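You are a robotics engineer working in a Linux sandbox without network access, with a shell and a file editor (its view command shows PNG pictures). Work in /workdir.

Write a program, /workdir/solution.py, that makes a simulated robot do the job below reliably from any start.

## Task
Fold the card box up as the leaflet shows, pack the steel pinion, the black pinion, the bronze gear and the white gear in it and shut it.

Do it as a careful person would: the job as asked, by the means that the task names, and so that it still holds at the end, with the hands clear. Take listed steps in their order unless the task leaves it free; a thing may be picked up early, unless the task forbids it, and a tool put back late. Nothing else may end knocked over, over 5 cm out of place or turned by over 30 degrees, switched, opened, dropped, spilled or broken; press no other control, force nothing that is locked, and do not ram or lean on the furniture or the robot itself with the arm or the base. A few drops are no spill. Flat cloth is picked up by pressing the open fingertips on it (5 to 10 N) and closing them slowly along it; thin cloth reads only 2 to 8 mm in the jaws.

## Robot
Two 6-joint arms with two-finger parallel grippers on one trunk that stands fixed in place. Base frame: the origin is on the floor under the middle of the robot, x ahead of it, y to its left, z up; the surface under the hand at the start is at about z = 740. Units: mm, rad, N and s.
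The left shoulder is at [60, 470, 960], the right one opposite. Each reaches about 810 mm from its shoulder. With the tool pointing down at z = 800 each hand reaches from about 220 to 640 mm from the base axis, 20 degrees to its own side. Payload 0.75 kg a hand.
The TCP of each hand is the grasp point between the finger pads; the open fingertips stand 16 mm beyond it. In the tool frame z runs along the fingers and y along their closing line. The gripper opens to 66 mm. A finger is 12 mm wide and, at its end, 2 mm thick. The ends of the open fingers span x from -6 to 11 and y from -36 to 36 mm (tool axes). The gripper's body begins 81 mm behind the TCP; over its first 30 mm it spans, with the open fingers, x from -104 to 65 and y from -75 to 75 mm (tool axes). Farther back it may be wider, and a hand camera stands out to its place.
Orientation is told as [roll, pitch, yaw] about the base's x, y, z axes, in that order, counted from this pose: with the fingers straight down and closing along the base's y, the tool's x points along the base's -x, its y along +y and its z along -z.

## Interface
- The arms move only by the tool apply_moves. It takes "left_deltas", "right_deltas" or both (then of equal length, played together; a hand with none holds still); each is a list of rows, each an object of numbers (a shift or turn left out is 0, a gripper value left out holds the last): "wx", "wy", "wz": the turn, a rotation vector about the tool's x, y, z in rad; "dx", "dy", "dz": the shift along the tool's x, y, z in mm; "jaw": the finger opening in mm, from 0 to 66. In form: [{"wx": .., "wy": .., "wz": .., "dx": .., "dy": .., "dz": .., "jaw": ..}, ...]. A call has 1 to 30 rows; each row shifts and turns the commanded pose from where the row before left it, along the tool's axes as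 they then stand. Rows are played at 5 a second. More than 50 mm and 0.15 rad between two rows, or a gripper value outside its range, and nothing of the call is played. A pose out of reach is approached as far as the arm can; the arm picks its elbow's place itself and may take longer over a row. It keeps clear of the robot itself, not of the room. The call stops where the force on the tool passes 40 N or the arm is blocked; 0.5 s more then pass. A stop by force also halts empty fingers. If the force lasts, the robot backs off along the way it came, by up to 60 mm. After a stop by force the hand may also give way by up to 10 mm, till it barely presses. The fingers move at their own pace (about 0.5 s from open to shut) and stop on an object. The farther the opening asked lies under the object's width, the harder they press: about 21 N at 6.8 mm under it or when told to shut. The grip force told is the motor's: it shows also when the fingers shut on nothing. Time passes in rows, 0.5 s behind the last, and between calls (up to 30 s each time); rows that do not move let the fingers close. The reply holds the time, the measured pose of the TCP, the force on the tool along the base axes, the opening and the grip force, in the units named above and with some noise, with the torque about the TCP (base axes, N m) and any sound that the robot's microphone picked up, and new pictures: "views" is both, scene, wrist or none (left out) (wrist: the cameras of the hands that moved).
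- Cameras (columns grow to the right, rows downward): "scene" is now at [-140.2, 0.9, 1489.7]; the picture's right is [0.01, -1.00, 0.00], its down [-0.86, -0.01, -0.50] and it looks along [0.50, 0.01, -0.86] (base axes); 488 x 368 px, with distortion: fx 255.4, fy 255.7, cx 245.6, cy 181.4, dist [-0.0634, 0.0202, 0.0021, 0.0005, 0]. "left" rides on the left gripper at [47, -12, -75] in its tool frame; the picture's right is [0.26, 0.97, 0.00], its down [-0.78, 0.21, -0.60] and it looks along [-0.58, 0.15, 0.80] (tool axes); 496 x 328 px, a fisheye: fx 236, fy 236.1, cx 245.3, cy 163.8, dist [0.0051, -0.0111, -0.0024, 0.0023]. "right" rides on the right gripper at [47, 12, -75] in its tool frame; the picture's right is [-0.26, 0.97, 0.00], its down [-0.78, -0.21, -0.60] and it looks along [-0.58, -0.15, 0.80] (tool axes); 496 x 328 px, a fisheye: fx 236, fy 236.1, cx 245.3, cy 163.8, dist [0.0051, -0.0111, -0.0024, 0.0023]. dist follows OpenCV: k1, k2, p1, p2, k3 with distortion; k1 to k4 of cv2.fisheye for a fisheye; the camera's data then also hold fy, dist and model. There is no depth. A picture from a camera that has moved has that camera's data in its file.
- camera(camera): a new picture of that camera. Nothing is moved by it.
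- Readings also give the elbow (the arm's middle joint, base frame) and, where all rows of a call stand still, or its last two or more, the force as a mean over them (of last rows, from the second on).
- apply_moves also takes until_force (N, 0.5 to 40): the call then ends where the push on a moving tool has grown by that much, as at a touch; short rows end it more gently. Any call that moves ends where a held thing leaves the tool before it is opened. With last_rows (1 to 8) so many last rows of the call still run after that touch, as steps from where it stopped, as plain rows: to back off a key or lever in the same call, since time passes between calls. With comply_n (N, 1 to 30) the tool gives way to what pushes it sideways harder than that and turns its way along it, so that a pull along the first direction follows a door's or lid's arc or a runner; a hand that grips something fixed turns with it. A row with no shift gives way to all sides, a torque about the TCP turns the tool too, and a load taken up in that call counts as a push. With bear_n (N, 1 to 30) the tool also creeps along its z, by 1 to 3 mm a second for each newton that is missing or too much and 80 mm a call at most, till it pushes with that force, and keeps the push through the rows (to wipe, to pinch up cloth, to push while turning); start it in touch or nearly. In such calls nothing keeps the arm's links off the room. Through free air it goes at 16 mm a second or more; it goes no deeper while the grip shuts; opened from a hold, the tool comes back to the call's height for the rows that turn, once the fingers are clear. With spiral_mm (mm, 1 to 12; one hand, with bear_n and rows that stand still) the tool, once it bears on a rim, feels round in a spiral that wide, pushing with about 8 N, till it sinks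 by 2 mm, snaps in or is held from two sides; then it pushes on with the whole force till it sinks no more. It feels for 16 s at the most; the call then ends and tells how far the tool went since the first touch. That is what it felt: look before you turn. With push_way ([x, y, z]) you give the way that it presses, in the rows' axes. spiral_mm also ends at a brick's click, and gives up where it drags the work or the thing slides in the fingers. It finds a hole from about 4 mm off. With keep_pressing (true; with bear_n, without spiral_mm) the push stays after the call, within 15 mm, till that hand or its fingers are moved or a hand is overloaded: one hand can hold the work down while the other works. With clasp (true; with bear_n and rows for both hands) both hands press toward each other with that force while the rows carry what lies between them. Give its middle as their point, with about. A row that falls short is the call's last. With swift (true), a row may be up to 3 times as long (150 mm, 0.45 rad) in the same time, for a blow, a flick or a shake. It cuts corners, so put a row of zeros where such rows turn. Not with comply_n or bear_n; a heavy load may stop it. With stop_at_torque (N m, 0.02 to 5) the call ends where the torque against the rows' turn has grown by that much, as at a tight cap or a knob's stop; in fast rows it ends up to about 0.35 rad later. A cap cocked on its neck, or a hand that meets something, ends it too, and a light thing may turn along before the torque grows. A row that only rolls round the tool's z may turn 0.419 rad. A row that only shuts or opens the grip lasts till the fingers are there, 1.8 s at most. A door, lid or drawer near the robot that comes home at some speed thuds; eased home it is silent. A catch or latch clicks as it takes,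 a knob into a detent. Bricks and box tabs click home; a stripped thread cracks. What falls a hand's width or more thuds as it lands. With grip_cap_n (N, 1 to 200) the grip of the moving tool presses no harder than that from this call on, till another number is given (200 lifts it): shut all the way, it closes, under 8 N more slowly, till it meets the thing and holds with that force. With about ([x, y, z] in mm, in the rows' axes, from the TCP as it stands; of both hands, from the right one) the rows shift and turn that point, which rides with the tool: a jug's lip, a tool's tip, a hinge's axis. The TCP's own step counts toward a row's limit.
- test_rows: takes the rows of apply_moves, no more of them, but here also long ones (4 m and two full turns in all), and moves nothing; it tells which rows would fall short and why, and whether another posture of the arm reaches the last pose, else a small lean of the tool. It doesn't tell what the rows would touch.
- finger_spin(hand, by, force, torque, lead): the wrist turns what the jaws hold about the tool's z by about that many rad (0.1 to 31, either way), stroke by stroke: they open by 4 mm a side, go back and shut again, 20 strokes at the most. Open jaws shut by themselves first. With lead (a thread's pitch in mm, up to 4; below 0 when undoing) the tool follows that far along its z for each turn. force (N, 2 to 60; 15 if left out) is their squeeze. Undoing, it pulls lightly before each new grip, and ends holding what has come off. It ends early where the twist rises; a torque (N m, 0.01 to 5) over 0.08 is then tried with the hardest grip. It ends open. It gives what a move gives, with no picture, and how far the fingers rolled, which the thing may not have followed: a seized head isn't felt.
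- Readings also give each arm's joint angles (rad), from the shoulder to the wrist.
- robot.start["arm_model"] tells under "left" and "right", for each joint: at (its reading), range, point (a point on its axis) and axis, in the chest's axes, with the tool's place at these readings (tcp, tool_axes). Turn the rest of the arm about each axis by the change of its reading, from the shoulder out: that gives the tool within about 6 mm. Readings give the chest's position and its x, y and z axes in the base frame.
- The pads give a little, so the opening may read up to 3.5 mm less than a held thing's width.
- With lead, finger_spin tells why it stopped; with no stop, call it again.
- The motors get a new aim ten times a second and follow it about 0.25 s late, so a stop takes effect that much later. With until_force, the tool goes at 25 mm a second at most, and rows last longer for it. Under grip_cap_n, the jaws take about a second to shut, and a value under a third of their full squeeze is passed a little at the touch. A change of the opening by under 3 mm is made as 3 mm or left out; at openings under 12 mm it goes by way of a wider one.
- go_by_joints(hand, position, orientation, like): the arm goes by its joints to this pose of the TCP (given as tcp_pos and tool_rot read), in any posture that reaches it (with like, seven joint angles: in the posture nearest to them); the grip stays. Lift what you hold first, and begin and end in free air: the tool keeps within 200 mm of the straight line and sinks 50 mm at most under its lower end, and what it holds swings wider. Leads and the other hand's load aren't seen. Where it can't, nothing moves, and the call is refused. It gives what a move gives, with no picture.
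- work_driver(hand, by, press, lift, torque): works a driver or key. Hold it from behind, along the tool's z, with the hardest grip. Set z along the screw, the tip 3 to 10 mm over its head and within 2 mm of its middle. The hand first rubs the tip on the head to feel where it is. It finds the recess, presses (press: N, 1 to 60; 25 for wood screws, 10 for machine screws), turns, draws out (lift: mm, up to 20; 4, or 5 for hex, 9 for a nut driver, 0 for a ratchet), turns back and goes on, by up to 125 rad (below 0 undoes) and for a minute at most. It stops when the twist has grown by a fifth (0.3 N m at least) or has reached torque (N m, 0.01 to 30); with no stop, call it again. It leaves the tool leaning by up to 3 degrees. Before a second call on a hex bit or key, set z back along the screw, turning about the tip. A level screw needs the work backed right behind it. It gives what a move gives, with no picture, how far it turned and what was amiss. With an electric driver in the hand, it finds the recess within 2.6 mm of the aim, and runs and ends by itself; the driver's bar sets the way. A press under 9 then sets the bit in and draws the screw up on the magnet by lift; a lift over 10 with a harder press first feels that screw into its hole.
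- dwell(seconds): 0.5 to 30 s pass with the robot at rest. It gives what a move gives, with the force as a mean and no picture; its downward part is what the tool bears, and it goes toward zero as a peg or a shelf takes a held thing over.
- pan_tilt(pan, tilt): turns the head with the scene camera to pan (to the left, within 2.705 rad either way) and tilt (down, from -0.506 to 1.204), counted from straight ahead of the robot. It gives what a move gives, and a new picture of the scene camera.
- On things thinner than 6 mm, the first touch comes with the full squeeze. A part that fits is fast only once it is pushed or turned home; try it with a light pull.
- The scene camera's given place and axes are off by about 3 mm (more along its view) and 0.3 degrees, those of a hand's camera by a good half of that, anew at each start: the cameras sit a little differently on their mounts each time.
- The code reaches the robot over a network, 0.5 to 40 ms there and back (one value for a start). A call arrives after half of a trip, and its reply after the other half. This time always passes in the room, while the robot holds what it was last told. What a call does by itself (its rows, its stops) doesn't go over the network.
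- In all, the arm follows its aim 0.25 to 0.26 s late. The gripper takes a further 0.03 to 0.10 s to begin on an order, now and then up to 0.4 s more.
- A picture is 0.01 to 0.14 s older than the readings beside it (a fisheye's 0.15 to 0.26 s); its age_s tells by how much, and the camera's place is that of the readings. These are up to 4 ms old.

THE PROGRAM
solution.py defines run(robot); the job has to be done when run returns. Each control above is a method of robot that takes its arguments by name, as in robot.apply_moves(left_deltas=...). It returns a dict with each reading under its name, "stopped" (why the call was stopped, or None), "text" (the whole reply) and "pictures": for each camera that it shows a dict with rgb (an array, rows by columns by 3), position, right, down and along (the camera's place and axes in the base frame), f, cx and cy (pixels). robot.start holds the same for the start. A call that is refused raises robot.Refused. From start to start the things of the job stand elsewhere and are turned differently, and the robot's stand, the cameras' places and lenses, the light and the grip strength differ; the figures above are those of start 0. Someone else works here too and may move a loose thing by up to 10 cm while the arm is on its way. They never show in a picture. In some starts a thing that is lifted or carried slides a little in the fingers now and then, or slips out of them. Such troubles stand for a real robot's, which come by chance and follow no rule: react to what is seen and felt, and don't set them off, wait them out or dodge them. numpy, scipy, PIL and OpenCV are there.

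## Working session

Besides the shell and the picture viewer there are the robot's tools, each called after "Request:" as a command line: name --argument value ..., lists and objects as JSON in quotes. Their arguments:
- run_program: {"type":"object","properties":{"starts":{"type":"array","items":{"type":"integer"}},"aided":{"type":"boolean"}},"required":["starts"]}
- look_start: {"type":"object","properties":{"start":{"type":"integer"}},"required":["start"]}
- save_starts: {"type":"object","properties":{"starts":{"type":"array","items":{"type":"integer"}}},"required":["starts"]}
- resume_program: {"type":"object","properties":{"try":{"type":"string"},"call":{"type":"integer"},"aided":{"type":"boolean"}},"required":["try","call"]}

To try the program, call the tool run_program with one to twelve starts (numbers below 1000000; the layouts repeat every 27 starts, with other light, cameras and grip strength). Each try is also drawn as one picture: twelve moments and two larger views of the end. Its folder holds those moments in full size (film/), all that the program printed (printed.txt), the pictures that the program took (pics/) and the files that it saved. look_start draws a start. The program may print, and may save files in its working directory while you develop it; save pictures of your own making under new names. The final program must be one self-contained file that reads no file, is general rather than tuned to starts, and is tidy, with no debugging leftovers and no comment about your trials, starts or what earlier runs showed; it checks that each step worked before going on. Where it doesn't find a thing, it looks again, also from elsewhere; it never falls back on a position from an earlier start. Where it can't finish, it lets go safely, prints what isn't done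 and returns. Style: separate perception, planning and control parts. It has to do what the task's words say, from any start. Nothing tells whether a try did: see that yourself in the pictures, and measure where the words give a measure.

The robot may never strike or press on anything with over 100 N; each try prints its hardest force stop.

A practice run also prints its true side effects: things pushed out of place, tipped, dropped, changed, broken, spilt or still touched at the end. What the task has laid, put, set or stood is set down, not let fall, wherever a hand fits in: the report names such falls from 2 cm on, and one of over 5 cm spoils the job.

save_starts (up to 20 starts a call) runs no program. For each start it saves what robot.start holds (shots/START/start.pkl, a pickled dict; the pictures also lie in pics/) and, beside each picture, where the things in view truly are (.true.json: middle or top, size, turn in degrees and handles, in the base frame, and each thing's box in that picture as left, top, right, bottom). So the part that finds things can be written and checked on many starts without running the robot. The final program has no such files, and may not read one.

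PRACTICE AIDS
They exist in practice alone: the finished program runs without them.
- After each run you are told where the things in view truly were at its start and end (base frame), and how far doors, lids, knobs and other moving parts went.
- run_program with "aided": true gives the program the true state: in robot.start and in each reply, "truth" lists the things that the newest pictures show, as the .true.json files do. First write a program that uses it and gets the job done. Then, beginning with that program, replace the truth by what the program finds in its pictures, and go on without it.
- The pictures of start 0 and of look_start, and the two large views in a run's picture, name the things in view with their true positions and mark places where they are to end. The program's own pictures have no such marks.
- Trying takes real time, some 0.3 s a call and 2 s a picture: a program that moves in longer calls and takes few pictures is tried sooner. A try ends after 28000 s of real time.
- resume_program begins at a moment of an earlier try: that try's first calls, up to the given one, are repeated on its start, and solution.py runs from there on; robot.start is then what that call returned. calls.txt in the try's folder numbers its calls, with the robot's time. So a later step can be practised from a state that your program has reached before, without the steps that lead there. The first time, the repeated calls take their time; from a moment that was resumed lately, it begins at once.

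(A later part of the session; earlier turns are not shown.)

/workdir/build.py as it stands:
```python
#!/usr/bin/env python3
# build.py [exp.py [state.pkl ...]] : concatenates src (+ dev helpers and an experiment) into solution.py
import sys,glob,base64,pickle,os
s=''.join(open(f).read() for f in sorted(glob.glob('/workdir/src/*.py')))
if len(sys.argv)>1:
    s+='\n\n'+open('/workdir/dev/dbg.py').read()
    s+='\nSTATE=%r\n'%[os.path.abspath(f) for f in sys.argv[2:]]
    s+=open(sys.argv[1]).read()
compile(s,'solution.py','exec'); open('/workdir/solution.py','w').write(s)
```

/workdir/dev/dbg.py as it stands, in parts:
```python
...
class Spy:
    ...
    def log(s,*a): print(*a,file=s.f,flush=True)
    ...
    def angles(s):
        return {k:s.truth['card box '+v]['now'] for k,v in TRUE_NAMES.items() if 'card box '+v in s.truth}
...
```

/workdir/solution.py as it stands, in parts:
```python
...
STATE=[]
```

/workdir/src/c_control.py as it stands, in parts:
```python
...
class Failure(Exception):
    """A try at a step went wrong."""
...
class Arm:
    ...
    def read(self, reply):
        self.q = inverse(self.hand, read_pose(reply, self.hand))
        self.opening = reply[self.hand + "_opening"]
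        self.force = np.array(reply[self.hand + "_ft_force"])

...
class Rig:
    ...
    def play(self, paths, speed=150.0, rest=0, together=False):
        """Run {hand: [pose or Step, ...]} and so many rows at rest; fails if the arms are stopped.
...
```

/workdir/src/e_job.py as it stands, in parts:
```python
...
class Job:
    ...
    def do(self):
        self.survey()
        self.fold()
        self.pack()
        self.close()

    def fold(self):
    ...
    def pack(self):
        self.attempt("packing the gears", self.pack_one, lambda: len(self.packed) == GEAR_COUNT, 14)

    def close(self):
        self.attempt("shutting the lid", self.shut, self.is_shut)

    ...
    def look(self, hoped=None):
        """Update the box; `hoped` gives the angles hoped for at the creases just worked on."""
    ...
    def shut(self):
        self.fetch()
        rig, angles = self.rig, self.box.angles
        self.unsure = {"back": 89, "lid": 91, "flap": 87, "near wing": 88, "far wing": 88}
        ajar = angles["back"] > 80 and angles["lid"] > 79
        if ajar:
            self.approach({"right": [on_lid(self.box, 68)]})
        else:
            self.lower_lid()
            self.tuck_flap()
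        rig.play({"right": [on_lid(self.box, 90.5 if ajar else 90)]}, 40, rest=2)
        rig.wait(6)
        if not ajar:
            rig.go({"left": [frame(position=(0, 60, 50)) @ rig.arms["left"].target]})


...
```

```bash
cd /workdir && python - <<'E'
def sub(f,a,b):
    s=open(f).read(); assert s.count(a)==1,(f,a,s.count(a)); open(f,'w').write(s.replace(a,b))
j='src/e_job.py'
sub(j,"""ajar = angles["back"] > 80 and angles["lid"] > 79""","""ajar = angles["back"] + angles["lid"] > 167""")
E
cat > dev/inject.py <<'E'

# spoil first tries on purpose, to exercise the retry branches
def script(job):
    group=int(abs(job.rig.reply['left_tcp_pos'][0]*10)+abs(job.rig.reply['right_tcp_pos'][1]*10))%4
    print('group',group); job.spy.log('group',group); used=set()
    def once(k):
        first=k not in used; used.add(k); return first
    tuck=job.tuck_flap; play=job.rig.play
    def tuck_flap():
        first=once('tuck')
        if first and group==0: raise Failure('INJECTED before tuck')
        tuck()
        if first and group==1: raise Failure('INJECTED after tuck')
    def play_(paths,*a,**k):
        if group==2 and k.get('together') and sys._getframe(1).f_code.co_name=='roll_front' and once('roll'): raise Failure('INJECTED before pull')
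        return play(paths,*a,**k)
    job.tuck_flap=tuck_flap; job.rig.play=play_
    if STATE: job.look(); job.fold(); job.pack(); job.close()
    else: job.do()
E
./build.py dev/inject.py && cp -r src bak/src_068
```

```text
(no output)
```

Request:
run_program --starts '[63,335,336,337,338,339,340,341,342,343,344,345]' --aided true

```text
start 63: the program crashed; ended at 86 s after 50 calls; force stops 0; side effects: none; picture: runs/068_start63/film.png
truly, at the start (base frame, mm): card box middle [289.0, -8.0, 741.0], turned -29.0 degrees; steel pinion middle [546.0, 78.0, 749.0], turned 76.0 degrees; card box inside top [289.0, -7.0, 743.0], turned -29.0 degrees; black pinion middle [517.0, 230.0, 749.0], turned 18.0 degrees; bronze gear middle [504.0, -19.0, 749.0], turned 160.0 degrees; white gear middle [500.0, -100.0, 749.0], turned 42.0 degrees; card box right front ear middle [331.0, -155.0, 741.0], turned to 0.0 degrees (shut 90.0, open 0.0); card box right side middle [383.0, -61.0, 741.0], turned to 0.0 degrees (shut 90.0, open 0.0); card box front wall middle [236.0, -103.0, 742.0], turned to 0.0 degrees (shut 90.0, open 0.0); card box left lid wing middle [307.0, 227.0, 741.0], turned to 0.0 degrees (shut 90.0, open 0.0); card box wall top middle [222.0, -129.0, 742.0], turned to 0.0 degrees (shut 90.0, open 0.0); card box left back ear middle [246.0, 138.0, 741.0], turned to 0.0 degrees (shut 90.0, open 0.0); card box lid middle [391.0, 176.0, 741.0], turned to -0.0 degrees (shut 90.0, open 0.0); card box inner wall middle [207.0, -155.0, 742.0], turned to 0.0 degrees (shut 90.0, open 0.0); card box back wall middle [341.0, 86.0, 741.0], turned to 0.0 degrees (shut 90.0, open 0.0); card box right back ear middle [435.0, 33.0, 741.0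], turned to 0.0 degrees (shut 90.0, open 0.0)
truly, at the end (base frame, mm): card box middle [289.0, -8.0, 741.0], turned -29.0 degrees; steel pinion middle [546.0, 78.0, 749.0], turned 76.0 degrees; card box inside top [289.0, -7.0, 743.0], turned -29.0 degrees; black pinion middle [517.0, 230.0, 749.0], turned 18.0 degrees; bronze gear middle [504.0, -19.0, 749.0], turned 160.0 degrees; white gear middle [500.0, -100.0, 749.0], turned 42.0 degrees; card box lid flap middle [439.0, 262.0, 741.0], turned to 0.0 degrees (shut 90.0, open 0.0); card box left lid wing middle [307.0, 227.0, 741.0], turned to 0.0 degrees (shut 90.0, open 0.0); card box lid middle [391.0, 176.0, 741.0], turned to -0.0 degrees (shut 90.0, open 0.0); card box right front ear middle [331.0, -155.0, 741.0], turned to 0.0 degrees (shut 90.0, open 0.0); card box inner wall middle [207.0, -155.0, 742.0], turned to 0.0 degrees (shut 90.0, open 0.0); card box left back ear middle [246.0, 138.0, 741.0], turned to 0.0 degrees (shut 90.0, open 0.0); card box wall top middle [222.0, -129.0, 742.0], turned to 0.0 degrees (shut 90.0, open 0.0)
truly, parts that move: card box right front ear turns from 90 (shut) to 0 (open) degrees: 0 at the start, 0 to 0 on the way, 0 at the end; card box right side turns from 90 (shut) to 0 (open) degrees: 0 at the start, 0 to 0 on the way, 0 at the end; card box front wall turns from 90 (shut) to 0 (open) degrees: 0 at the start, 0 to 0 on the way, 0 at the end; card box left lid wing turns from 90 (shut) to 0 (open) degrees: 0 at the start, 0 to 0 on the way, 0 at the end; card box wall top turns from 90 (shut) to 0 (open) degrees: 0 at the start, 0 to 0 on the way, 0 at the end; card box left back ear turns from 90 (shut) to 0 (open) degrees: 0 at the start, 0 to 0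 on the way, 0 at the end; card box lid turns from 90 (shut) to 0 (open) degrees: -0 at the start, -0 to -0 on the way, -0 at the end; card box inner wall turns from 90 (shut) to 0 (open) degrees: 0 at the start, 0 to 0 on the way, 0 at the end
group 2
solution.py", line 1114, in attempt
    action()
    ~~~~~~^^
  File "solution.py", line 1773, in traced
    s.save(name); s.counts[name]=s.counts.get(name,0)+1
    ~~~~~~^^^^^^
  File "solution.py", line 1764, in save
    pickle.dump(dict(n=s.spy.n,job=d,box=(s.box.place,s.box.angles),arms={h:dict(a.__dict__) for h,a in s.rig.arms.items()},
    ~~~~~~~~~~~^^^^^^^^^^^^^^^^^^^^^^^^^^^^^^^^^^^^^^^^^^^^^^^^^^^^^^^^^^^^^^^^^^^^^^^^^^^^^^^^^^^^^^^^^^^^^^^^^^^^^^^^^^^^^
        rig={k:v for k,v in s.rig.__dict__.items() if k not in('robot','arms','reply') and not callable(v)},truth=s.spy.truth,gauge=s.spy.gauge),open('state_%03d.pkl'%s.spy.n,'wb'))
        ^^^^^^^^^^^^^^^^^^^^^^^^^^^^^^^^^^^^^^^^^^^^^^^^^^^^^^^^^^^^^^^^^^^^^^^^^^^^^^^^^^^^^^^^^^^^^^^^^^^^^^^^^^^^^^^^^^^^^^^^^^^^^^^^^^^^^^^^^^^^^^^^^^^^^^^^^^^^^^^^^^^^^^^^^^^^^
AttributeError: Can't get local object 'script.<locals>.tuck_flap'

Traceback (most recent call last):
  File "solution.py", line 1807, in run
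    if job.box is not None: job.save('end')
                            ~~~~~~~~^^^^^^^
  File "solution.py", line 1764, in save
    pickle.dump(dict(n=s.spy.n,job=d,box=(s.box.place,s.box.angles),arms={h:dict(a.__dict__) for h,a in s.rig.arms.items()},
    ~~~~~~~~~~~^^^^^^^^^^^^^^^^^^^^^^^^^^^^^^^^^^^^^^^^^^^^^^^^^^^^^^^^^^^^^^^^^^^^^^^^^^^^^^^^^^^^^^^^^^^^^^^^^^^^^^^^^^^^^
AttributeError: Can't get local object 'script.<locals>.tuck_flap'

start 335: the program crashed; ended at 85 s after 50 calls; force stops 0; side effects: none; picture: runs/068_start335/film.png
truly, at the start (base frame, mm): card box middle [342.0, -103.0, 741.0], turned 9.0 degrees; steel pinion middle [508.0, 215.0, 749.0], turned -77.0 degrees; card box inside top [342.0, -101.0, 743.0], turned 9.0 degrees; black pinion middle [473.0, 148.0, 749.0], turned -107.0 degrees; bronze gear middle [500.0, -1.0, 749.0], turned -25.0 degrees; white gear middle [521.0, -77.0, 749.0], turned 4.0 degrees; card box front wall middle [360.0, -210.0, 741.0], turned to -0.0 degrees (shut 90.0, open 0.0); card box wall top middle [365.0, -239.0, 741.0], turned to -0.0 degrees (shut 90.0, open 0.0); card box inner wall middle [370.0, -268.0, 741.0], turned to -0.0 degrees (shut 90.0, open 0.0); card box right front ear middle [466.0, -191.0, 741.0], turned to -0.0 degrees (shut 90.0, open 0.0); card box right side middle [449.0, -85.0, 741.0], turned to -0.0 degrees (shut 90.0, open 0.0); card box left front ear middle [253.0, -227.0, 741.0], turned to -0.0 degrees (shut 90.0, open 0.0); card box lid middle [308.0, 105.0, 741.0], turned to 0.0 degrees (shut 90.0, open 0.0); card box right lid wing middle [403.0, 125.0, 741.0], turned to 0.0 degrees (shut 90.0, open 0.0); card box left side middle [235.0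, -121.0, 741.0], turned to -0.0 degrees (shut 90.0, open 0.0); card box lid flap middle [291.0, 202.0, 741.0], turned to 0.0 degrees (shut 90.0, open 0.0)
truly, at the end (base frame, mm): card box middle [342.0, -103.0, 741.0], turned 9.0 degrees; steel pinion middle [508.0, 215.0, 749.0], turned -77.0 degrees; card box inside top [342.0, -101.0, 743.0], turned 9.0 degrees; black pinion middle [473.0, 148.0, 749.0], turned -107.0 degrees; bronze gear middle [500.0, -1.0, 749.0], turned -25.0 degrees; white gear middle [521.0, -77.0, 749.0], turned 4.0 degrees; card box inner wall middle [370.0, -268.0, 741.0], turned to -0.0 degrees (shut 90.0, open 0.0); card box wall top middle [365.0, -239.0, 741.0], turned to -0.0 degrees (shut 90.0, open 0.0); card box left front ear middle [253.0, -227.0, 741.0], turned to -0.0 degrees (shut 90.0, open 0.0); card box front wall middle [360.0, -210.0, 741.0], turned to -0.0 degrees (shut 90.0, open 0.0); card box lid flap middle [291.0, 202.0, 741.0], turned to 0.0 degrees (shut 90.0, open 0.0); card box right front ear middle [466.0, -191.0, 741.0], turned to -0.0 degrees (shut 90.0, open 0.0); card box left side middle [235.0, -121.0, 741.0], turned to -0.0 degrees (shut 90.0, open 0.0); card box right lid wing middle [403.0, 125.0, 741.0], turned to 0.0 degrees (shut 90.0, open 0.0)
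truly, parts that move: card box front wall turns from 90 (shut) to 0 (open) degrees: -0 at the start, -0 to -0 on the way, -0 at the end; card box wall top turns from 90 (shut) to 0 (open) degrees: -0 at the start, -0 to -0 on the way, -0 at the end; card box inner wall turns from 90 (shut) to 0 (open) degrees: -0 at the start, -0 to -0 on the way, -0 at the end; card box right front ear turns from 90 (shut) to 0 (open) degrees: -0 at the start, -0 to -0 on the way, -0 at the end; card box right side turns from 90 (shut) to 0 (open) degrees: -0 at the start, -0 to -0 on the way, -0 at the end; card box left front ear turns from 90 (shut) to 0 (open) degrees: -0 at the start, -0 to -0 on the way, -0 at the end; card box lid turns from 90 (shut) to 0 (open) degrees: 0 at the start, 0 to 0 on the way, 0 at the end; card box right lid wing turns from 90 (shut) to 0 (open) degrees: 0 at the start, 0 to 0 on the way, 0 at the end
group 2
solution.py", line 1114, in attempt
    action()
    ~~~~~~^^
  File "solution.py", line 1773, in traced
    s.save(name); s.counts[name]=s.counts.get(name,0)+1
    ~~~~~~^^^^^^
  File "solution.py", line 1764, in save
    pickle.dump(dict(n=s.spy.n,job=d,box=(s.box.place,s.box.angles),arms={h:dict(a.__dict__) for h,a in s.rig.arms.items()},
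    ~~~~~~~~~~~^^^^^^^^^^^^^^^^^^^^^^^^^^^^^^^^^^^^^^^^^^^^^^^^^^^^^^^^^^^^^^^^^^^^^^^^^^^^^^^^^^^^^^^^^^^^^^^^^^^^^^^^^^^^^
        rig={k:v for k,v in s.rig.__dict__.items() if k not in('robot','arms','reply') and not callable(v)},truth=s.spy.truth,gauge=s.spy.gauge),open('state_%03d.pkl'%s.spy.n,'wb'))
        ^^^^^^^^^^^^^^^^^^^^^^^^^^^^^^^^^^^^^^^^^^^^^^^^^^^^^^^^^^^^^^^^^^^^^^^^^^^^^^^^^^^^^^^^^^^^^^^^^^^^^^^^^^^^^^^^^^^^^^^^^^^^^^^^^^^^^^^^^^^^^^^^^^^^^^^^^^^^^^^^^^^^^^^^^^^^^
AttributeError: Can't get local object 'script.<locals>.tuck_flap'

Traceback (most recent call last):
  File "solution.py", line 1807, in run
    if job.box is not None: job.save('end')
                            ~~~~~~~~^^^^^^^
  File "solution.py", line 1764, in save
    pickle.dump(dict(n=s.spy.n,job=d,box=(s.box.place,s.box.angles),arms={h:dict(a.__dict__) for h,a in s.rig.arms.items()},
    ~~~~~~~~~~~^^^^^^^^^^^^^^^^^^^^^^^^^^^^^^^^^^^^^^^^^^^^^^^^^^^^^^^^^^^^^^^^^^^^^^^^^^^^^^^^^^^^^^^^^^^^^^^^^^^^^^^^^^^^^
AttributeError: Can't get local object 'script.<locals>.tuck_flap'

start 336: the program crashed; ended at 86 s after 50 calls; force stops 0; side effects: none; picture: runs/068_start336/film.png
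truly, at the start (base frame, mm): card box middle [315.0, 109.0, 741.0], turned 16.0 degrees; steel pinion middle [520.0, 81.0, 749.0], turned 63.0 degrees; card box inside top [315.0, 111.0, 743.0], turned 16.0 degrees; black pinion middle [536.0, 279.0, 749.0], turned 7.0 degrees; bronze gear middle [506.0, -2.0, 749.0], turned 14.0 degrees; white gear middle [462.0, -153.0, 749.0], turned 142.0 degrees; card box right back ear middle [389.0, 243.0, 741.0], turned to 0.0 degrees (shut 90.0, open 0.0); card box right side middle [419.0, 139.0, 741.0], turned to -0.0 degrees (shut 90.0, open 0.0); card box right lid wing middle [349.0, 342.0, 741.0], turned to 0.0 degrees (shut 90.0, open 0.0); card box inner wall middle [362.0, -52.0, 741.0], turned to -0.0 degrees (shut 90.0, open 0.0); card box back wall middle [285.0, 213.0, 741.0], turned to -0.0 degrees (shut 90.0, open 0.0); card box wall top middle [354.0, -23.0, 741.0], turned to -0.0 degrees (shut 90.0, open 0.0); card box front wall middle [345.0, 5.0, 741.0], turned to -0.0 degrees (shut 90.0, open 0.0); card box lid middle [256.0, 312.0, 741.0], turned to 0.0 degrees (shut 90.0, open 0.0); card box left front ear middle [241.0, -24.0, 741.0], turned to -0.0 degrees (shut 90.0, open 0.0); card box right front ear middle [449.0, 36.0, 741.0], turned to -0.0 degrees (shut 90.0, open 0.0)
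truly, at the end (base frame, mm): card box middle [315.0, 109.0, 741.0], turned 16.0 degrees; steel pinion middle [520.0, 81.0, 749.0], turned 63.0 degrees; card box inside top [315.0, 111.0, 743.0], turned 16.0 degrees; black pinion middle [536.0, 279.0, 749.0], turned 7.0 degrees; bronze gear middle [506.0, -2.0, 749.0], turned 14.0 degrees; white gear middle [462.0, -153.0, 749.0], turned 142.0 degrees; card box lid flap middle [229.0, 407.0, 741.0], turned to 0.0 degrees (shut 90.0, open 0.0); card box right lid wing middle [349.0, 342.0, 741.0], turned to 0.0 degrees (shut 90.0, open 0.0); card box lid middle [256.0, 312.0, 741.0], turned to 0.0 degrees (shut 90.0, open 0.0); card box left lid wing middle [162.0, 288.0, 741.0], turned to 0.0 degrees (shut 90.0, open 0.0); card box right back ear middle [389.0, 243.0, 741.0], turned to 0.0 degrees (shut 90.0, open 0.0); card box back wall middle [285.0, 213.0, 741.0], turned to -0.0 degrees (shut 90.0, open 0.0); card box left back ear middle [181.0, 182.0, 741.0], turned to 0.0 degrees (shut 90.0, open 0.0); card box right side middle [419.0, 139.0, 741.0], turned to -0.0 degrees (shut 90.0, open 0.0)
truly, parts that move: card box right back ear turns from 90 (shut) to 0 (open) degrees: 0 at the start, 0 to 0 on the way, 0 at the end; card box right side turns from 90 (shut) to 0 (open) degrees: -0 at the start, -0 to -0 on the way, -0 at the end; card box right lid wing turns from 90 (shut) to 0 (open) degrees: 0 at the start, 0 to 0 on the way, 0 at the end; card box inner wall turns from 90 (shut) to 0 (open) degrees: -0 at the start, -0 to -0 on the way, -0 at the end; card box back wall turns from 90 (shut) to 0 (open) degrees: -0 at the start, -0 to -0 on the way, -0 at the end; card box wall top turns from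 90 (shut) to 0 (open) degrees: -0 at the start, -0 to -0 on the way, -0 at the end; card box front wall turns from 90 (shut) to 0 (open) degrees: -0 at the start, -0 to -0 on the way, -0 at the end; card box lid turns from 90 (shut) to 0 (open) degrees: 0 at the start, 0 to 0 on the way, 0 at the end
group 1
solution.py", line 1114, in attempt
    action()
    ~~~~~~^^
  File "solution.py", line 1773, in traced
    s.save(name); s.counts[name]=s.counts.get(name,0)+1
    ~~~~~~^^^^^^
  File "solution.py", line 1764, in save
    pickle.dump(dict(n=s.spy.n,job=d,box=(s.box.place,s.box.angles),arms={h:dict(a.__dict__) for h,a in s.rig.arms.items()},
    ~~~~~~~~~~~^^^^^^^^^^^^^^^^^^^^^^^^^^^^^^^^^^^^^^^^^^^^^^^^^^^^^^^^^^^^^^^^^^^^^^^^^^^^^^^^^^^^^^^^^^^^^^^^^^^^^^^^^^^^^
        rig={k:v for k,v in s.rig.__dict__.items() if k not in('robot','arms','reply') and not callable(v)},truth=s.spy.truth,gauge=s.spy.gauge),open('state_%03d.pkl'%s.spy.n,'wb'))
        ^^^^^^^^^^^^^^^^^^^^^^^^^^^^^^^^^^^^^^^^^^^^^^^^^^^^^^^^^^^^^^^^^^^^^^^^^^^^^^^^^^^^^^^^^^^^^^^^^^^^^^^^^^^^^^^^^^^^^^^^^^^^^^^^^^^^^^^^^^^^^^^^^^^^^^^^^^^^^^^^^^^^^^^^^^^^^
AttributeError: Can't get local object 'script.<locals>.tuck_flap'

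Traceback (most recent call last):
  File "solution.py", line 1807, in run
    if job.box is not None: job.save('end')
                            ~~~~~~~~^^^^^^^
  File "solution.py", line 1764, in save
    pickle.dump(dict(n=s.spy.n,job=d,box=(s.box.place,s.box.angles),arms={h:dict(a.__dict__) for h,a in s.rig.arms.items()},
    ~~~~~~~~~~~^^^^^^^^^^^^^^^^^^^^^^^^^^^^^^^^^^^^^^^^^^^^^^^^^^^^^^^^^^^^^^^^^^^^^^^^^^^^^^^^^^^^^^^^^^^^^^^^^^^^^^^^^^^^^
AttributeError: Can't get local object 'script.<locals>.tuck_flap'

start 337: the program crashed; ended at 87 s after 50 calls; force stops 0; side effects: none; picture: runs/068_start337/film.png
truly, at the start (base frame, mm): card box middle [368.0, -177.0, 741.0], turned 14.0 degrees; steel pinion middle [568.0, 171.0, 749.0], turned -148.0 degrees; card box inside top [368.0, -175.0, 743.0], turned 14.0 degrees; black pinion middle [603.0, 52.0, 749.0], turned -98.0 degrees; bronze gear middle [583.0, -49.0, 749.0], turned -64.0 degrees; white gear middle [568.0, -163.0, 749.0], turned -59.0 degrees; card box lid flap middle [295.0, 124.0, 741.0], turned to 0.0 degrees (shut 90.0, open 0.0); card box front wall middle [394.0, -282.0, 741.0], turned to -0.0 degrees (shut 90.0, open 0.0); card box left side middle [263.0, -202.0, 741.0], turned to -0.0 degrees (shut 90.0, open 0.0); card box right side middle [473.0, -151.0, 741.0], turned to -0.0 degrees (shut 90.0, open 0.0); card box lid middle [318.0, 29.0, 741.0], turned to 0.0 degrees (shut 90.0, open 0.0); card box right lid wing middle [412.0, 55.0, 741.0], turned to 0.0 degrees (shut 90.0, open 0.0); card box back wall middle [343.0, -72.0, 741.0], turned to -0.0 degrees (shut 90.0, open 0.0); card box wall top middle [401.0, -311.0, 741.0], turned to -0.0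 degrees (shut 90.0, open 0.0); card box left front ear middle [288.0, -307.0, 741.0], turned to -0.0 degrees (shut 90.0, open 0.0); card box right front ear middle [498.0, -256.0, 741.0], turned to -0.0 degrees (shut 90.0, open 0.0)
truly, at the end (base frame, mm): card box middle [368.0, -177.0, 741.0], turned 14.0 degrees; steel pinion middle [568.0, 171.0, 749.0], turned -148.0 degrees; card box inside top [368.0, -175.0, 743.0], turned 14.0 degrees; black pinion middle [603.0, 52.0, 749.0], turned -98.0 degrees; bronze gear middle [583.0, -49.0, 749.0], turned -64.0 degrees; white gear middle [568.0, -163.0, 749.0], turned -59.0 degrees; card box inner wall middle [407.0, -340.0, 741.0], turned to -0.0 degrees (shut 90.0, open 0.0); card box left front ear middle [288.0, -307.0, 741.0], turned to -0.0 degrees (shut 90.0, open 0.0); card box wall top middle [401.0, -311.0, 741.0], turned to -0.0 degrees (shut 90.0, open 0.0); card box front wall middle [394.0, -282.0, 741.0], turned to -0.0 degrees (shut 90.0, open 0.0); card box left side middle [263.0, -202.0, 741.0], turned to -0.0 degrees (shut 90.0, open 0.0); card box right front ear middle [498.0, -256.0, 741.0], turned to -0.0 degrees (shut 90.0, open 0.0); card box lid flap middle [295.0, 124.0, 741.0], turned to 0.0 degrees (shut 90.0, open 0.0); card box right side middle [473.0, -151.0, 741.0], turned to -0.0 degrees (shut 90.0, open 0.0)
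truly, parts that move: card box lid flap turns from 90 (shut) to 0 (open) degrees: 0 at the start, 0 to 0 on the way, 0 at the end; card box front wall turns from 90 (shut) to 0 (open) degrees: -0 at the start, -0 to -0 on the way, -0 at the end; card box left side turns from 90 (shut) to 0 (open) degrees: -0 at the start, -0 to -0 on the way, -0 at the end; card box right side turns from 90 (shut) to 0 (open) degrees: -0 at the start, -0 to -0 on the way, -0 at the end; card box lid turns from 90 (shut) to 0 (open) degrees: 0 at the start, 0 to 0 on the way, 0 at the end; card box right lid wing turns from 90 (shut) to 0 (open) degrees: 0 at the start, 0 to 0 on the way, 0 at the end; card box back wall turns from 90 (shut) to 0 (open) degrees: -0 at the start, -0 to -0 on the way, -0 at the end; card box wall top turns from 90 (shut) to 0 (open) degrees: -0 at the start, -0 to -0 on the way, -0 at the end
group 1
solution.py", line 1114, in attempt
    action()
    ~~~~~~^^
  File "solution.py", line 1773, in traced
    s.save(name); s.counts[name]=s.counts.get(name,0)+1
    ~~~~~~^^^^^^
  File "solution.py", line 1764, in save
    pickle.dump(dict(n=s.spy.n,job=d,box=(s.box.place,s.box.angles),arms={h:dict(a.__dict__) for h,a in s.rig.arms.items()},
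    ~~~~~~~~~~~^^^^^^^^^^^^^^^^^^^^^^^^^^^^^^^^^^^^^^^^^^^^^^^^^^^^^^^^^^^^^^^^^^^^^^^^^^^^^^^^^^^^^^^^^^^^^^^^^^^^^^^^^^^^^
        rig={k:v for k,v in s.rig.__dict__.items() if k not in('robot','arms','reply') and not callable(v)},truth=s.spy.truth,gauge=s.spy.gauge),open('state_%03d.pkl'%s.spy.n,'wb'))
        ^^^^^^^^^^^^^^^^^^^^^^^^^^^^^^^^^^^^^^^^^^^^^^^^^^^^^^^^^^^^^^^^^^^^^^^^^^^^^^^^^^^^^^^^^^^^^^^^^^^^^^^^^^^^^^^^^^^^^^^^^^^^^^^^^^^^^^^^^^^^^^^^^^^^^^^^^^^^^^^^^^^^^^^^^^^^^
AttributeError: Can't get local object 'script.<locals>.tuck_flap'

Traceback (most recent call last):
  File "solution.py", line 1807, in run
    if job.box is not None: job.save('end')
                            ~~~~~~~~^^^^^^^
  File "solution.py", line 1764, in save
    pickle.dump(dict(n=s.spy.n,job=d,box=(s.box.place,s.box.angles),arms={h:dict(a.__dict__) for h,a in s.rig.arms.items()},
    ~~~~~~~~~~~^^^^^^^^^^^^^^^^^^^^^^^^^^^^^^^^^^^^^^^^^^^^^^^^^^^^^^^^^^^^^^^^^^^^^^^^^^^^^^^^^^^^^^^^^^^^^^^^^^^^^^^^^^^^^
AttributeError: Can't get local object 'script.<locals>.tuck_flap'

start 338: the program crashed; ended at 85 s after 50 calls; force stops 0; side effects: none; picture: runs/068_start338/film.png
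truly, at the start (base frame, mm): card box middle [350.0, -101.0, 741.0], turned 4.0 degrees; steel pinion middle [574.0, 145.0, 749.0], turned -79.0 degrees; card box inside top [350.0, -99.0, 743.0], turned 4.0 degrees; black pinion middle [527.0, 24.0, 749.0], turned 175.0 degrees; bronze gear middle [590.0, -94.0, 749.0], turned -72.0 degrees; white gear middle [546.0, -251.0, 749.0], turned -40.0 degrees; card box front wall middle [357.0, -209.0, 741.0], turned to -0.0 degrees (shut 90.0, open 0.0); card box wall top middle [359.0, -239.0, 741.0], turned to -0.0 degrees (shut 90.0, open 0.0); card box inner wall middle [361.0, -268.0, 741.0], turned to -0.0 degrees (shut 90.0, open 0.0); card box left front ear middle [249.0, -215.0, 741.0], turned to -0.0 degrees (shut 90.0, open 0.0); card box right front ear middle [465.0, -202.0, 741.0], turned to -0.0 degrees (shut 90.0, open 0.0); card box left lid wing middle [239.0, 107.0, 741.0], turned to 0.0 degrees (shut 90.0, open 0.0); card box lid middle [337.0, 110.0, 741.0], turned to 0.0 degrees (shut 90.0, open 0.0); card box left back ear middle [235.0, -1.0, 741.0], turned to 0.0 degrees (shut 90.0, open 0.0); card box back wall middle [343.0, 7.0, 741.0], turned to -0.0 degrees (shut 90.0, open 0.0); card box left side middle [242.0, -108.0, 741.0], turned to -0.0 degrees (shut 90.0, open 0.0)
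truly, at the end (base frame, mm): card box middle [350.0, -101.0, 741.0], turned 4.0 degrees; steel pinion middle [574.0, 145.0, 749.0], turned -79.0 degrees; card box inside top [350.0, -99.0, 743.0], turned 4.0 degrees; black pinion middle [527.0, 24.0, 749.0], turned 175.0 degrees; bronze gear middle [590.0, -94.0, 749.0], turned -72.0 degrees; white gear middle [546.0, -251.0, 749.0], turned -40.0 degrees; card box inner wall middle [361.0, -268.0, 741.0], turned to -0.0 degrees (shut 90.0, open 0.0); card box wall top middle [359.0, -239.0, 741.0], turned to -0.0 degrees (shut 90.0, open 0.0); card box left front ear middle [249.0, -215.0, 741.0], turned to -0.0 degrees (shut 90.0, open 0.0); card box front wall middle [357.0, -209.0, 741.0], turned to -0.0 degrees (shut 90.0, open 0.0); card box lid flap middle [330.0, 208.0, 741.0], turned to 0.0 degrees (shut 90.0, open 0.0); card box right front ear middle [465.0, -202.0, 741.0], turned to -0.0 degrees (shut 90.0, open 0.0)
truly, parts that move: card box front wall turns from 90 (shut) to 0 (open) degrees: -0 at the start, -0 to -0 on the way, -0 at the end; card box wall top turns from 90 (shut) to 0 (open) degrees: -0 at the start, -0 to -0 on the way, -0 at the end; card box inner wall turns from 90 (shut) to 0 (open) degrees: -0 at the start, -0 to -0 on the way, -0 at the end; card box left front ear turns from 90 (shut) to 0 (open) degrees: -0 at the start, -0 to -0 on the way, -0 at the end; card box right front ear turns from 90 (shut) to 0 (open) degrees: -0 at the start, -0 to -0 on the way, -0 at the end; card box left lid wing turns from 90 (shut) to 0 (open) degrees: 0 at the start, 0 to 0 on the way, 0 at the end; card box lid turns from 90 (shut) to 0 (open) degrees: 0 at the start, 0 to 0 on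 the way, 0 at the end; card box left back ear turns from 90 (shut) to 0 (open) degrees: 0 at the start, 0 to 0 on the way, 0 at the end
group 0
solution.py", line 1114, in attempt
    action()
    ~~~~~~^^
  File "solution.py", line 1773, in traced
    s.save(name); s.counts[name]=s.counts.get(name,0)+1
    ~~~~~~^^^^^^
  File "solution.py", line 1764, in save
    pickle.dump(dict(n=s.spy.n,job=d,box=(s.box.place,s.box.angles),arms={h:dict(a.__dict__) for h,a in s.rig.arms.items()},
    ~~~~~~~~~~~^^^^^^^^^^^^^^^^^^^^^^^^^^^^^^^^^^^^^^^^^^^^^^^^^^^^^^^^^^^^^^^^^^^^^^^^^^^^^^^^^^^^^^^^^^^^^^^^^^^^^^^^^^^^^
        rig={k:v for k,v in s.rig.__dict__.items() if k not in('robot','arms','reply') and not callable(v)},truth=s.spy.truth,gauge=s.spy.gauge),open('state_%03d.pkl'%s.spy.n,'wb'))
        ^^^^^^^^^^^^^^^^^^^^^^^^^^^^^^^^^^^^^^^^^^^^^^^^^^^^^^^^^^^^^^^^^^^^^^^^^^^^^^^^^^^^^^^^^^^^^^^^^^^^^^^^^^^^^^^^^^^^^^^^^^^^^^^^^^^^^^^^^^^^^^^^^^^^^^^^^^^^^^^^^^^^^^^^^^^^^
AttributeError: Can't get local object 'script.<locals>.tuck_flap'

Traceback (most recent call last):
  File "solution.py", line 1807, in run
    if job.box is not None: job.save('end')
                            ~~~~~~~~^^^^^^^
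  File "solution.py", line 1764, in save
    pickle.dump(dict(n=s.spy.n,job=d,box=(s.box.place,s.box.angles),arms={h:dict(a.__dict__) for h,a in s.rig.arms.items()},
    ~~~~~~~~~~~^^^^^^^^^^^^^^^^^^^^^^^^^^^^^^^^^^^^^^^^^^^^^^^^^^^^^^^^^^^^^^^^^^^^^^^^^^^^^^^^^^^^^^^^^^^^^^^^^^^^^^^^^^^^^
AttributeError: Can't get local object 'script.<locals>.tuck_flap'

start 339: the program crashed; ended at 87 s after 50 calls; force stops 0; side effects: none; picture: runs/068_start339/film.png
truly, at the start (base frame, mm): card box middle [310.0, -11.0, 741.0], turned 6.0 degrees; steel pinion middle [533.0, 94.0, 749.0], turned -93.0 degrees; card box inside top [310.0, -9.0, 743.0], turned 6.0 degrees; black pinion middle [562.0, 16.0, 749.0], turned 89.0 degrees; bronze gear middle [582.0, -62.0, 749.0], turned -84.0 degrees; white gear middle [530.0, -166.0, 749.0], turned -89.0 degrees; card box back wall middle [299.0, 97.0, 741.0], turned to -0.0 degrees (shut 90.0, open 0.0); card box right back ear middle [406.0, 108.0, 741.0], turned to 0.0 degrees (shut 90.0, open 0.0); card box lid middle [288.0, 199.0, 741.0], turned to 0.0 degrees (shut 90.0, open 0.0); card box right lid wing middle [384.0, 213.0, 741.0], turned to 0.0 degrees (shut 90.0, open 0.0); card box right side middle [418.0, 1.0, 741.0], turned to -0.0 degrees (shut 90.0, open 0.0); card box left back ear middle [192.0, 85.0, 741.0], turned to 0.0 degrees (shut 90.0, open 0.0); card box left lid wing middle [191.0, 192.0, 741.0], turned to 0.0 degrees (shut 90.0, open 0.0); card box left side middle [203.0, -22.0, 741.0], turned to -0.0 degrees (shut 90.0, open 0.0); card box lid flap middle [277.0, 297.0, 741.0], turned to 0.0 degrees (shut 90.0, open 0.0); card box front wall middle [322.0, -118.0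, 741.0], turned to -0.0 degrees (shut 90.0, open 0.0)
truly, at the end (base frame, mm): card box middle [310.0, -11.0, 741.0], turned 6.0 degrees; steel pinion middle [533.0, 94.0, 749.0], turned -93.0 degrees; card box inside top [310.0, -9.0, 743.0], turned 6.0 degrees; black pinion middle [562.0, 16.0, 749.0], turned 89.0 degrees; bronze gear middle [582.0, -62.0, 749.0], turned -84.0 degrees; white gear middle [530.0, -166.0, 749.0], turned -89.0 degrees; card box lid flap middle [277.0, 297.0, 741.0], turned to 0.0 degrees (shut 90.0, open 0.0); card box right lid wing middle [384.0, 213.0, 741.0], turned to 0.0 degrees (shut 90.0, open 0.0); card box lid middle [288.0, 199.0, 741.0], turned to 0.0 degrees (shut 90.0, open 0.0); card box inner wall middle [328.0, -177.0, 741.0], turned to -0.0 degrees (shut 90.0, open 0.0); card box left lid wing middle [191.0, 192.0, 741.0], turned to 0.0 degrees (shut 90.0, open 0.0); card box wall top middle [325.0, -148.0, 741.0], turned to -0.0 degrees (shut 90.0, open 0.0); card box left front ear middle [214.0, -129.0, 741.0], turned to -0.0 degrees (shut 90.0, open 0.0); card box front wall middle [322.0, -118.0, 741.0], turned to -0.0 degrees (shut 90.0, open 0.0)
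truly, parts that move: card box back wall turns from 90 (shut) to 0 (open) degrees: -0 at the start, -0 to -0 on the way, -0 at the end; card box right back ear turns from 90 (shut) to 0 (open) degrees: 0 at the start, 0 to 0 on the way, 0 at the end; card box lid turns from 90 (shut) to 0 (open) degrees: 0 at the start, 0 to 0 on the way, 0 at the end; card box right lid wing turns from 90 (shut) to 0 (open) degrees: 0 at the start, 0 to 0 on the way, 0 at the end; card box right side turns from 90 (shut) to 0 (open) degrees: -0 at the start, -0 to -0 on the way, -0 at the end; card box left back ear turns from 90 (shut) to 0 (open) degrees: 0 at the start, 0 to 0 on the way, 0 at the end; card box left lid wing turns from 90 (shut) to 0 (open) degrees: 0 at the start, 0 to 0 on the way, 0 at the end; card box left side turns from 90 (shut) to 0 (open) degrees: -0 at the start, -0 to -0 on the way, -0 at the end
group 1
solution.py", line 1114, in attempt
    action()
    ~~~~~~^^
  File "solution.py", line 1773, in traced
    s.save(name); s.counts[name]=s.counts.get(name,0)+1
    ~~~~~~^^^^^^
  File "solution.py", line 1764, in save
    pickle.dump(dict(n=s.spy.n,job=d,box=(s.box.place,s.box.angles),arms={h:dict(a.__dict__) for h,a in s.rig.arms.items()},
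    ~~~~~~~~~~~^^^^^^^^^^^^^^^^^^^^^^^^^^^^^^^^^^^^^^^^^^^^^^^^^^^^^^^^^^^^^^^^^^^^^^^^^^^^^^^^^^^^^^^^^^^^^^^^^^^^^^^^^^^^^
        rig={k:v for k,v in s.rig.__dict__.items() if k not in('robot','arms','reply') and not callable(v)},truth=s.spy.truth,gauge=s.spy.gauge),open('state_%03d.pkl'%s.spy.n,'wb'))
        ^^^^^^^^^^^^^^^^^^^^^^^^^^^^^^^^^^^^^^^^^^^^^^^^^^^^^^^^^^^^^^^^^^^^^^^^^^^^^^^^^^^^^^^^^^^^^^^^^^^^^^^^^^^^^^^^^^^^^^^^^^^^^^^^^^^^^^^^^^^^^^^^^^^^^^^^^^^^^^^^^^^^^^^^^^^^^
AttributeError: Can't get local object 'script.<locals>.tuck_flap'

Traceback (most recent call last):
  File "solution.py", line 1807, in run
    if job.box is not None: job.save('end')
                            ~~~~~~~~^^^^^^^
  File "solution.py", line 1764, in save
    pickle.dump(dict(n=s.spy.n,job=d,box=(s.box.place,s.box.angles),arms={h:dict(a.__dict__) for h,a in s.rig.arms.items()},
    ~~~~~~~~~~~^^^^^^^^^^^^^^^^^^^^^^^^^^^^^^^^^^^^^^^^^^^^^^^^^^^^^^^^^^^^^^^^^^^^^^^^^^^^^^^^^^^^^^^^^^^^^^^^^^^^^^^^^^^^^
AttributeError: Can't get local object 'script.<locals>.tuck_flap'

start 340: the program crashed; ended at 87 s after 50 calls; force stops 0; side effects: none; picture: runs/068_start340/film.png
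truly, at the start (base frame, mm): card box middle [328.0, 12.0, 741.0], turned 15.0 degrees; steel pinion middle [513.0, 221.0, 749.0], turned -106.0 degrees; card box inside top [328.0, 14.0, 743.0], turned 15.0 degrees; black pinion middle [554.0, 144.0, 749.0], turned -82.0 degrees; bronze gear middle [547.0, 25.0, 749.0], turned 134.0 degrees; white gear middle [550.0, -78.0, 749.0], turned -26.0 degrees; card box right lid wing middle [366.0, 245.0, 741.0], turned to 0.0 degrees (shut 90.0, open 0.0); card box right back ear middle [404.0, 144.0, 741.0], turned to 0.0 degrees (shut 90.0, open 0.0); card box lid middle [272.0, 216.0, 741.0], turned to 0.0 degrees (shut 90.0, open 0.0); card box back wall middle [300.0, 116.0, 741.0], turned to -0.0 degrees (shut 90.0, open 0.0); card box lid flap middle [246.0, 311.0, 741.0], turned to 0.0 degrees (shut 90.0, open 0.0); card box front wall middle [357.0, -93.0, 741.0], turned to -0.0 degrees (shut 90.0, open 0.0); card box wall top middle [365.0, -121.0, 741.0], turned to -0.0 degrees (shut 90.0, open 0.0); card box right side middle [432.0, 40.0, 741.0], turned to -0.0 degrees (shut 90.0, open 0.0); card box inner wall middle [372.0, -150.0, 741.0], turned to -0.0 degrees (shut 90.0, open 0.0); card box left front ear middle [252.0, -120.0, 741.0], turned to -0.0 degrees (shut 90.0, open 0.0)
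truly, at the end (base frame, mm): card box middle [328.0, 12.0, 741.0], turned 15.0 degrees; steel pinion middle [513.0, 221.0, 749.0], turned -106.0 degrees; card box inside top [328.0, 14.0, 743.0], turned 15.0 degrees; black pinion middle [554.0, 144.0, 749.0], turned -82.0 degrees; bronze gear middle [547.0, 25.0, 749.0], turned 134.0 degrees; white gear middle [550.0, -78.0, 749.0], turned -26.0 degrees; card box lid flap middle [246.0, 311.0, 741.0], turned to 0.0 degrees (shut 90.0, open 0.0); card box right lid wing middle [366.0, 245.0, 741.0], turned to 0.0 degrees (shut 90.0, open 0.0); card box lid middle [272.0, 216.0, 741.0], turned to 0.0 degrees (shut 90.0, open 0.0); card box left lid wing middle [178.0, 193.0, 741.0], turned to 0.0 degrees (shut 90.0, open 0.0); card box inner wall middle [372.0, -150.0, 741.0], turned to -0.0 degrees (shut 90.0, open 0.0); card box right back ear middle [404.0, 144.0, 741.0], turned to 0.0 degrees (shut 90.0, open 0.0); card box wall top middle [365.0, -121.0, 741.0], turned to -0.0 degrees (shut 90.0, open 0.0); card box left front ear middle [252.0, -120.0, 741.0], turned to -0.0 degrees (shut 90.0, open 0.0); card box back wall middle [300.0, 116.0, 741.0], turned to -0.0 degrees (shut 90.0, open 0.0)
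truly, parts that move: card box right lid wing turns from 90 (shut) to 0 (open) degrees: 0 at the start, 0 to 0 on the way, 0 at the end; card box right back ear turns from 90 (shut) to 0 (open) degrees: 0 at the start, 0 to 0 on the way, 0 at the end; card box lid turns from 90 (shut) to 0 (open) degrees: 0 at the start, 0 to 0 on the way, 0 at the end; card box back wall turns from 90 (shut) to 0 (open) degrees: -0 at the start, -0 to -0 on the way, -0 at the end; card box lid flap turns from 90 (shut) to 0 (open) degrees: 0 at the start, 0 to 0 on the way, 0 at the end; card box front wall turns from 90 (shut) to 0 (open) degrees: -0 at the start, -0 to -0 on the way, -0 at the end; card box wall top turns from 90 (shut) to 0 (open) degrees: -0 at the start, -0 to -0 on the way, -0 at the end; card box right side turns from 90 (shut) to 0 (open) degrees: -0 at the start, -0 to -0 on the way, -0 at the end
group 2
solution.py", line 1114, in attempt
    action()
    ~~~~~~^^
  File "solution.py", line 1773, in traced
    s.save(name); s.counts[name]=s.counts.get(name,0)+1
    ~~~~~~^^^^^^
  File "solution.py", line 1764, in save
    pickle.dump(dict(n=s.spy.n,job=d,box=(s.box.place,s.box.angles),arms={h:dict(a.__dict__) for h,a in s.rig.arms.items()},
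    ~~~~~~~~~~~^^^^^^^^^^^^^^^^^^^^^^^^^^^^^^^^^^^^^^^^^^^^^^^^^^^^^^^^^^^^^^^^^^^^^^^^^^^^^^^^^^^^^^^^^^^^^^^^^^^^^^^^^^^^^
        rig={k:v for k,v in s.rig.__dict__.items() if k not in('robot','arms','reply') and not callable(v)},truth=s.spy.truth,gauge=s.spy.gauge),open('state_%03d.pkl'%s.spy.n,'wb'))
        ^^^^^^^^^^^^^^^^^^^^^^^^^^^^^^^^^^^^^^^^^^^^^^^^^^^^^^^^^^^^^^^^^^^^^^^^^^^^^^^^^^^^^^^^^^^^^^^^^^^^^^^^^^^^^^^^^^^^^^^^^^^^^^^^^^^^^^^^^^^^^^^^^^^^^^^^^^^^^^^^^^^^^^^^^^^^^
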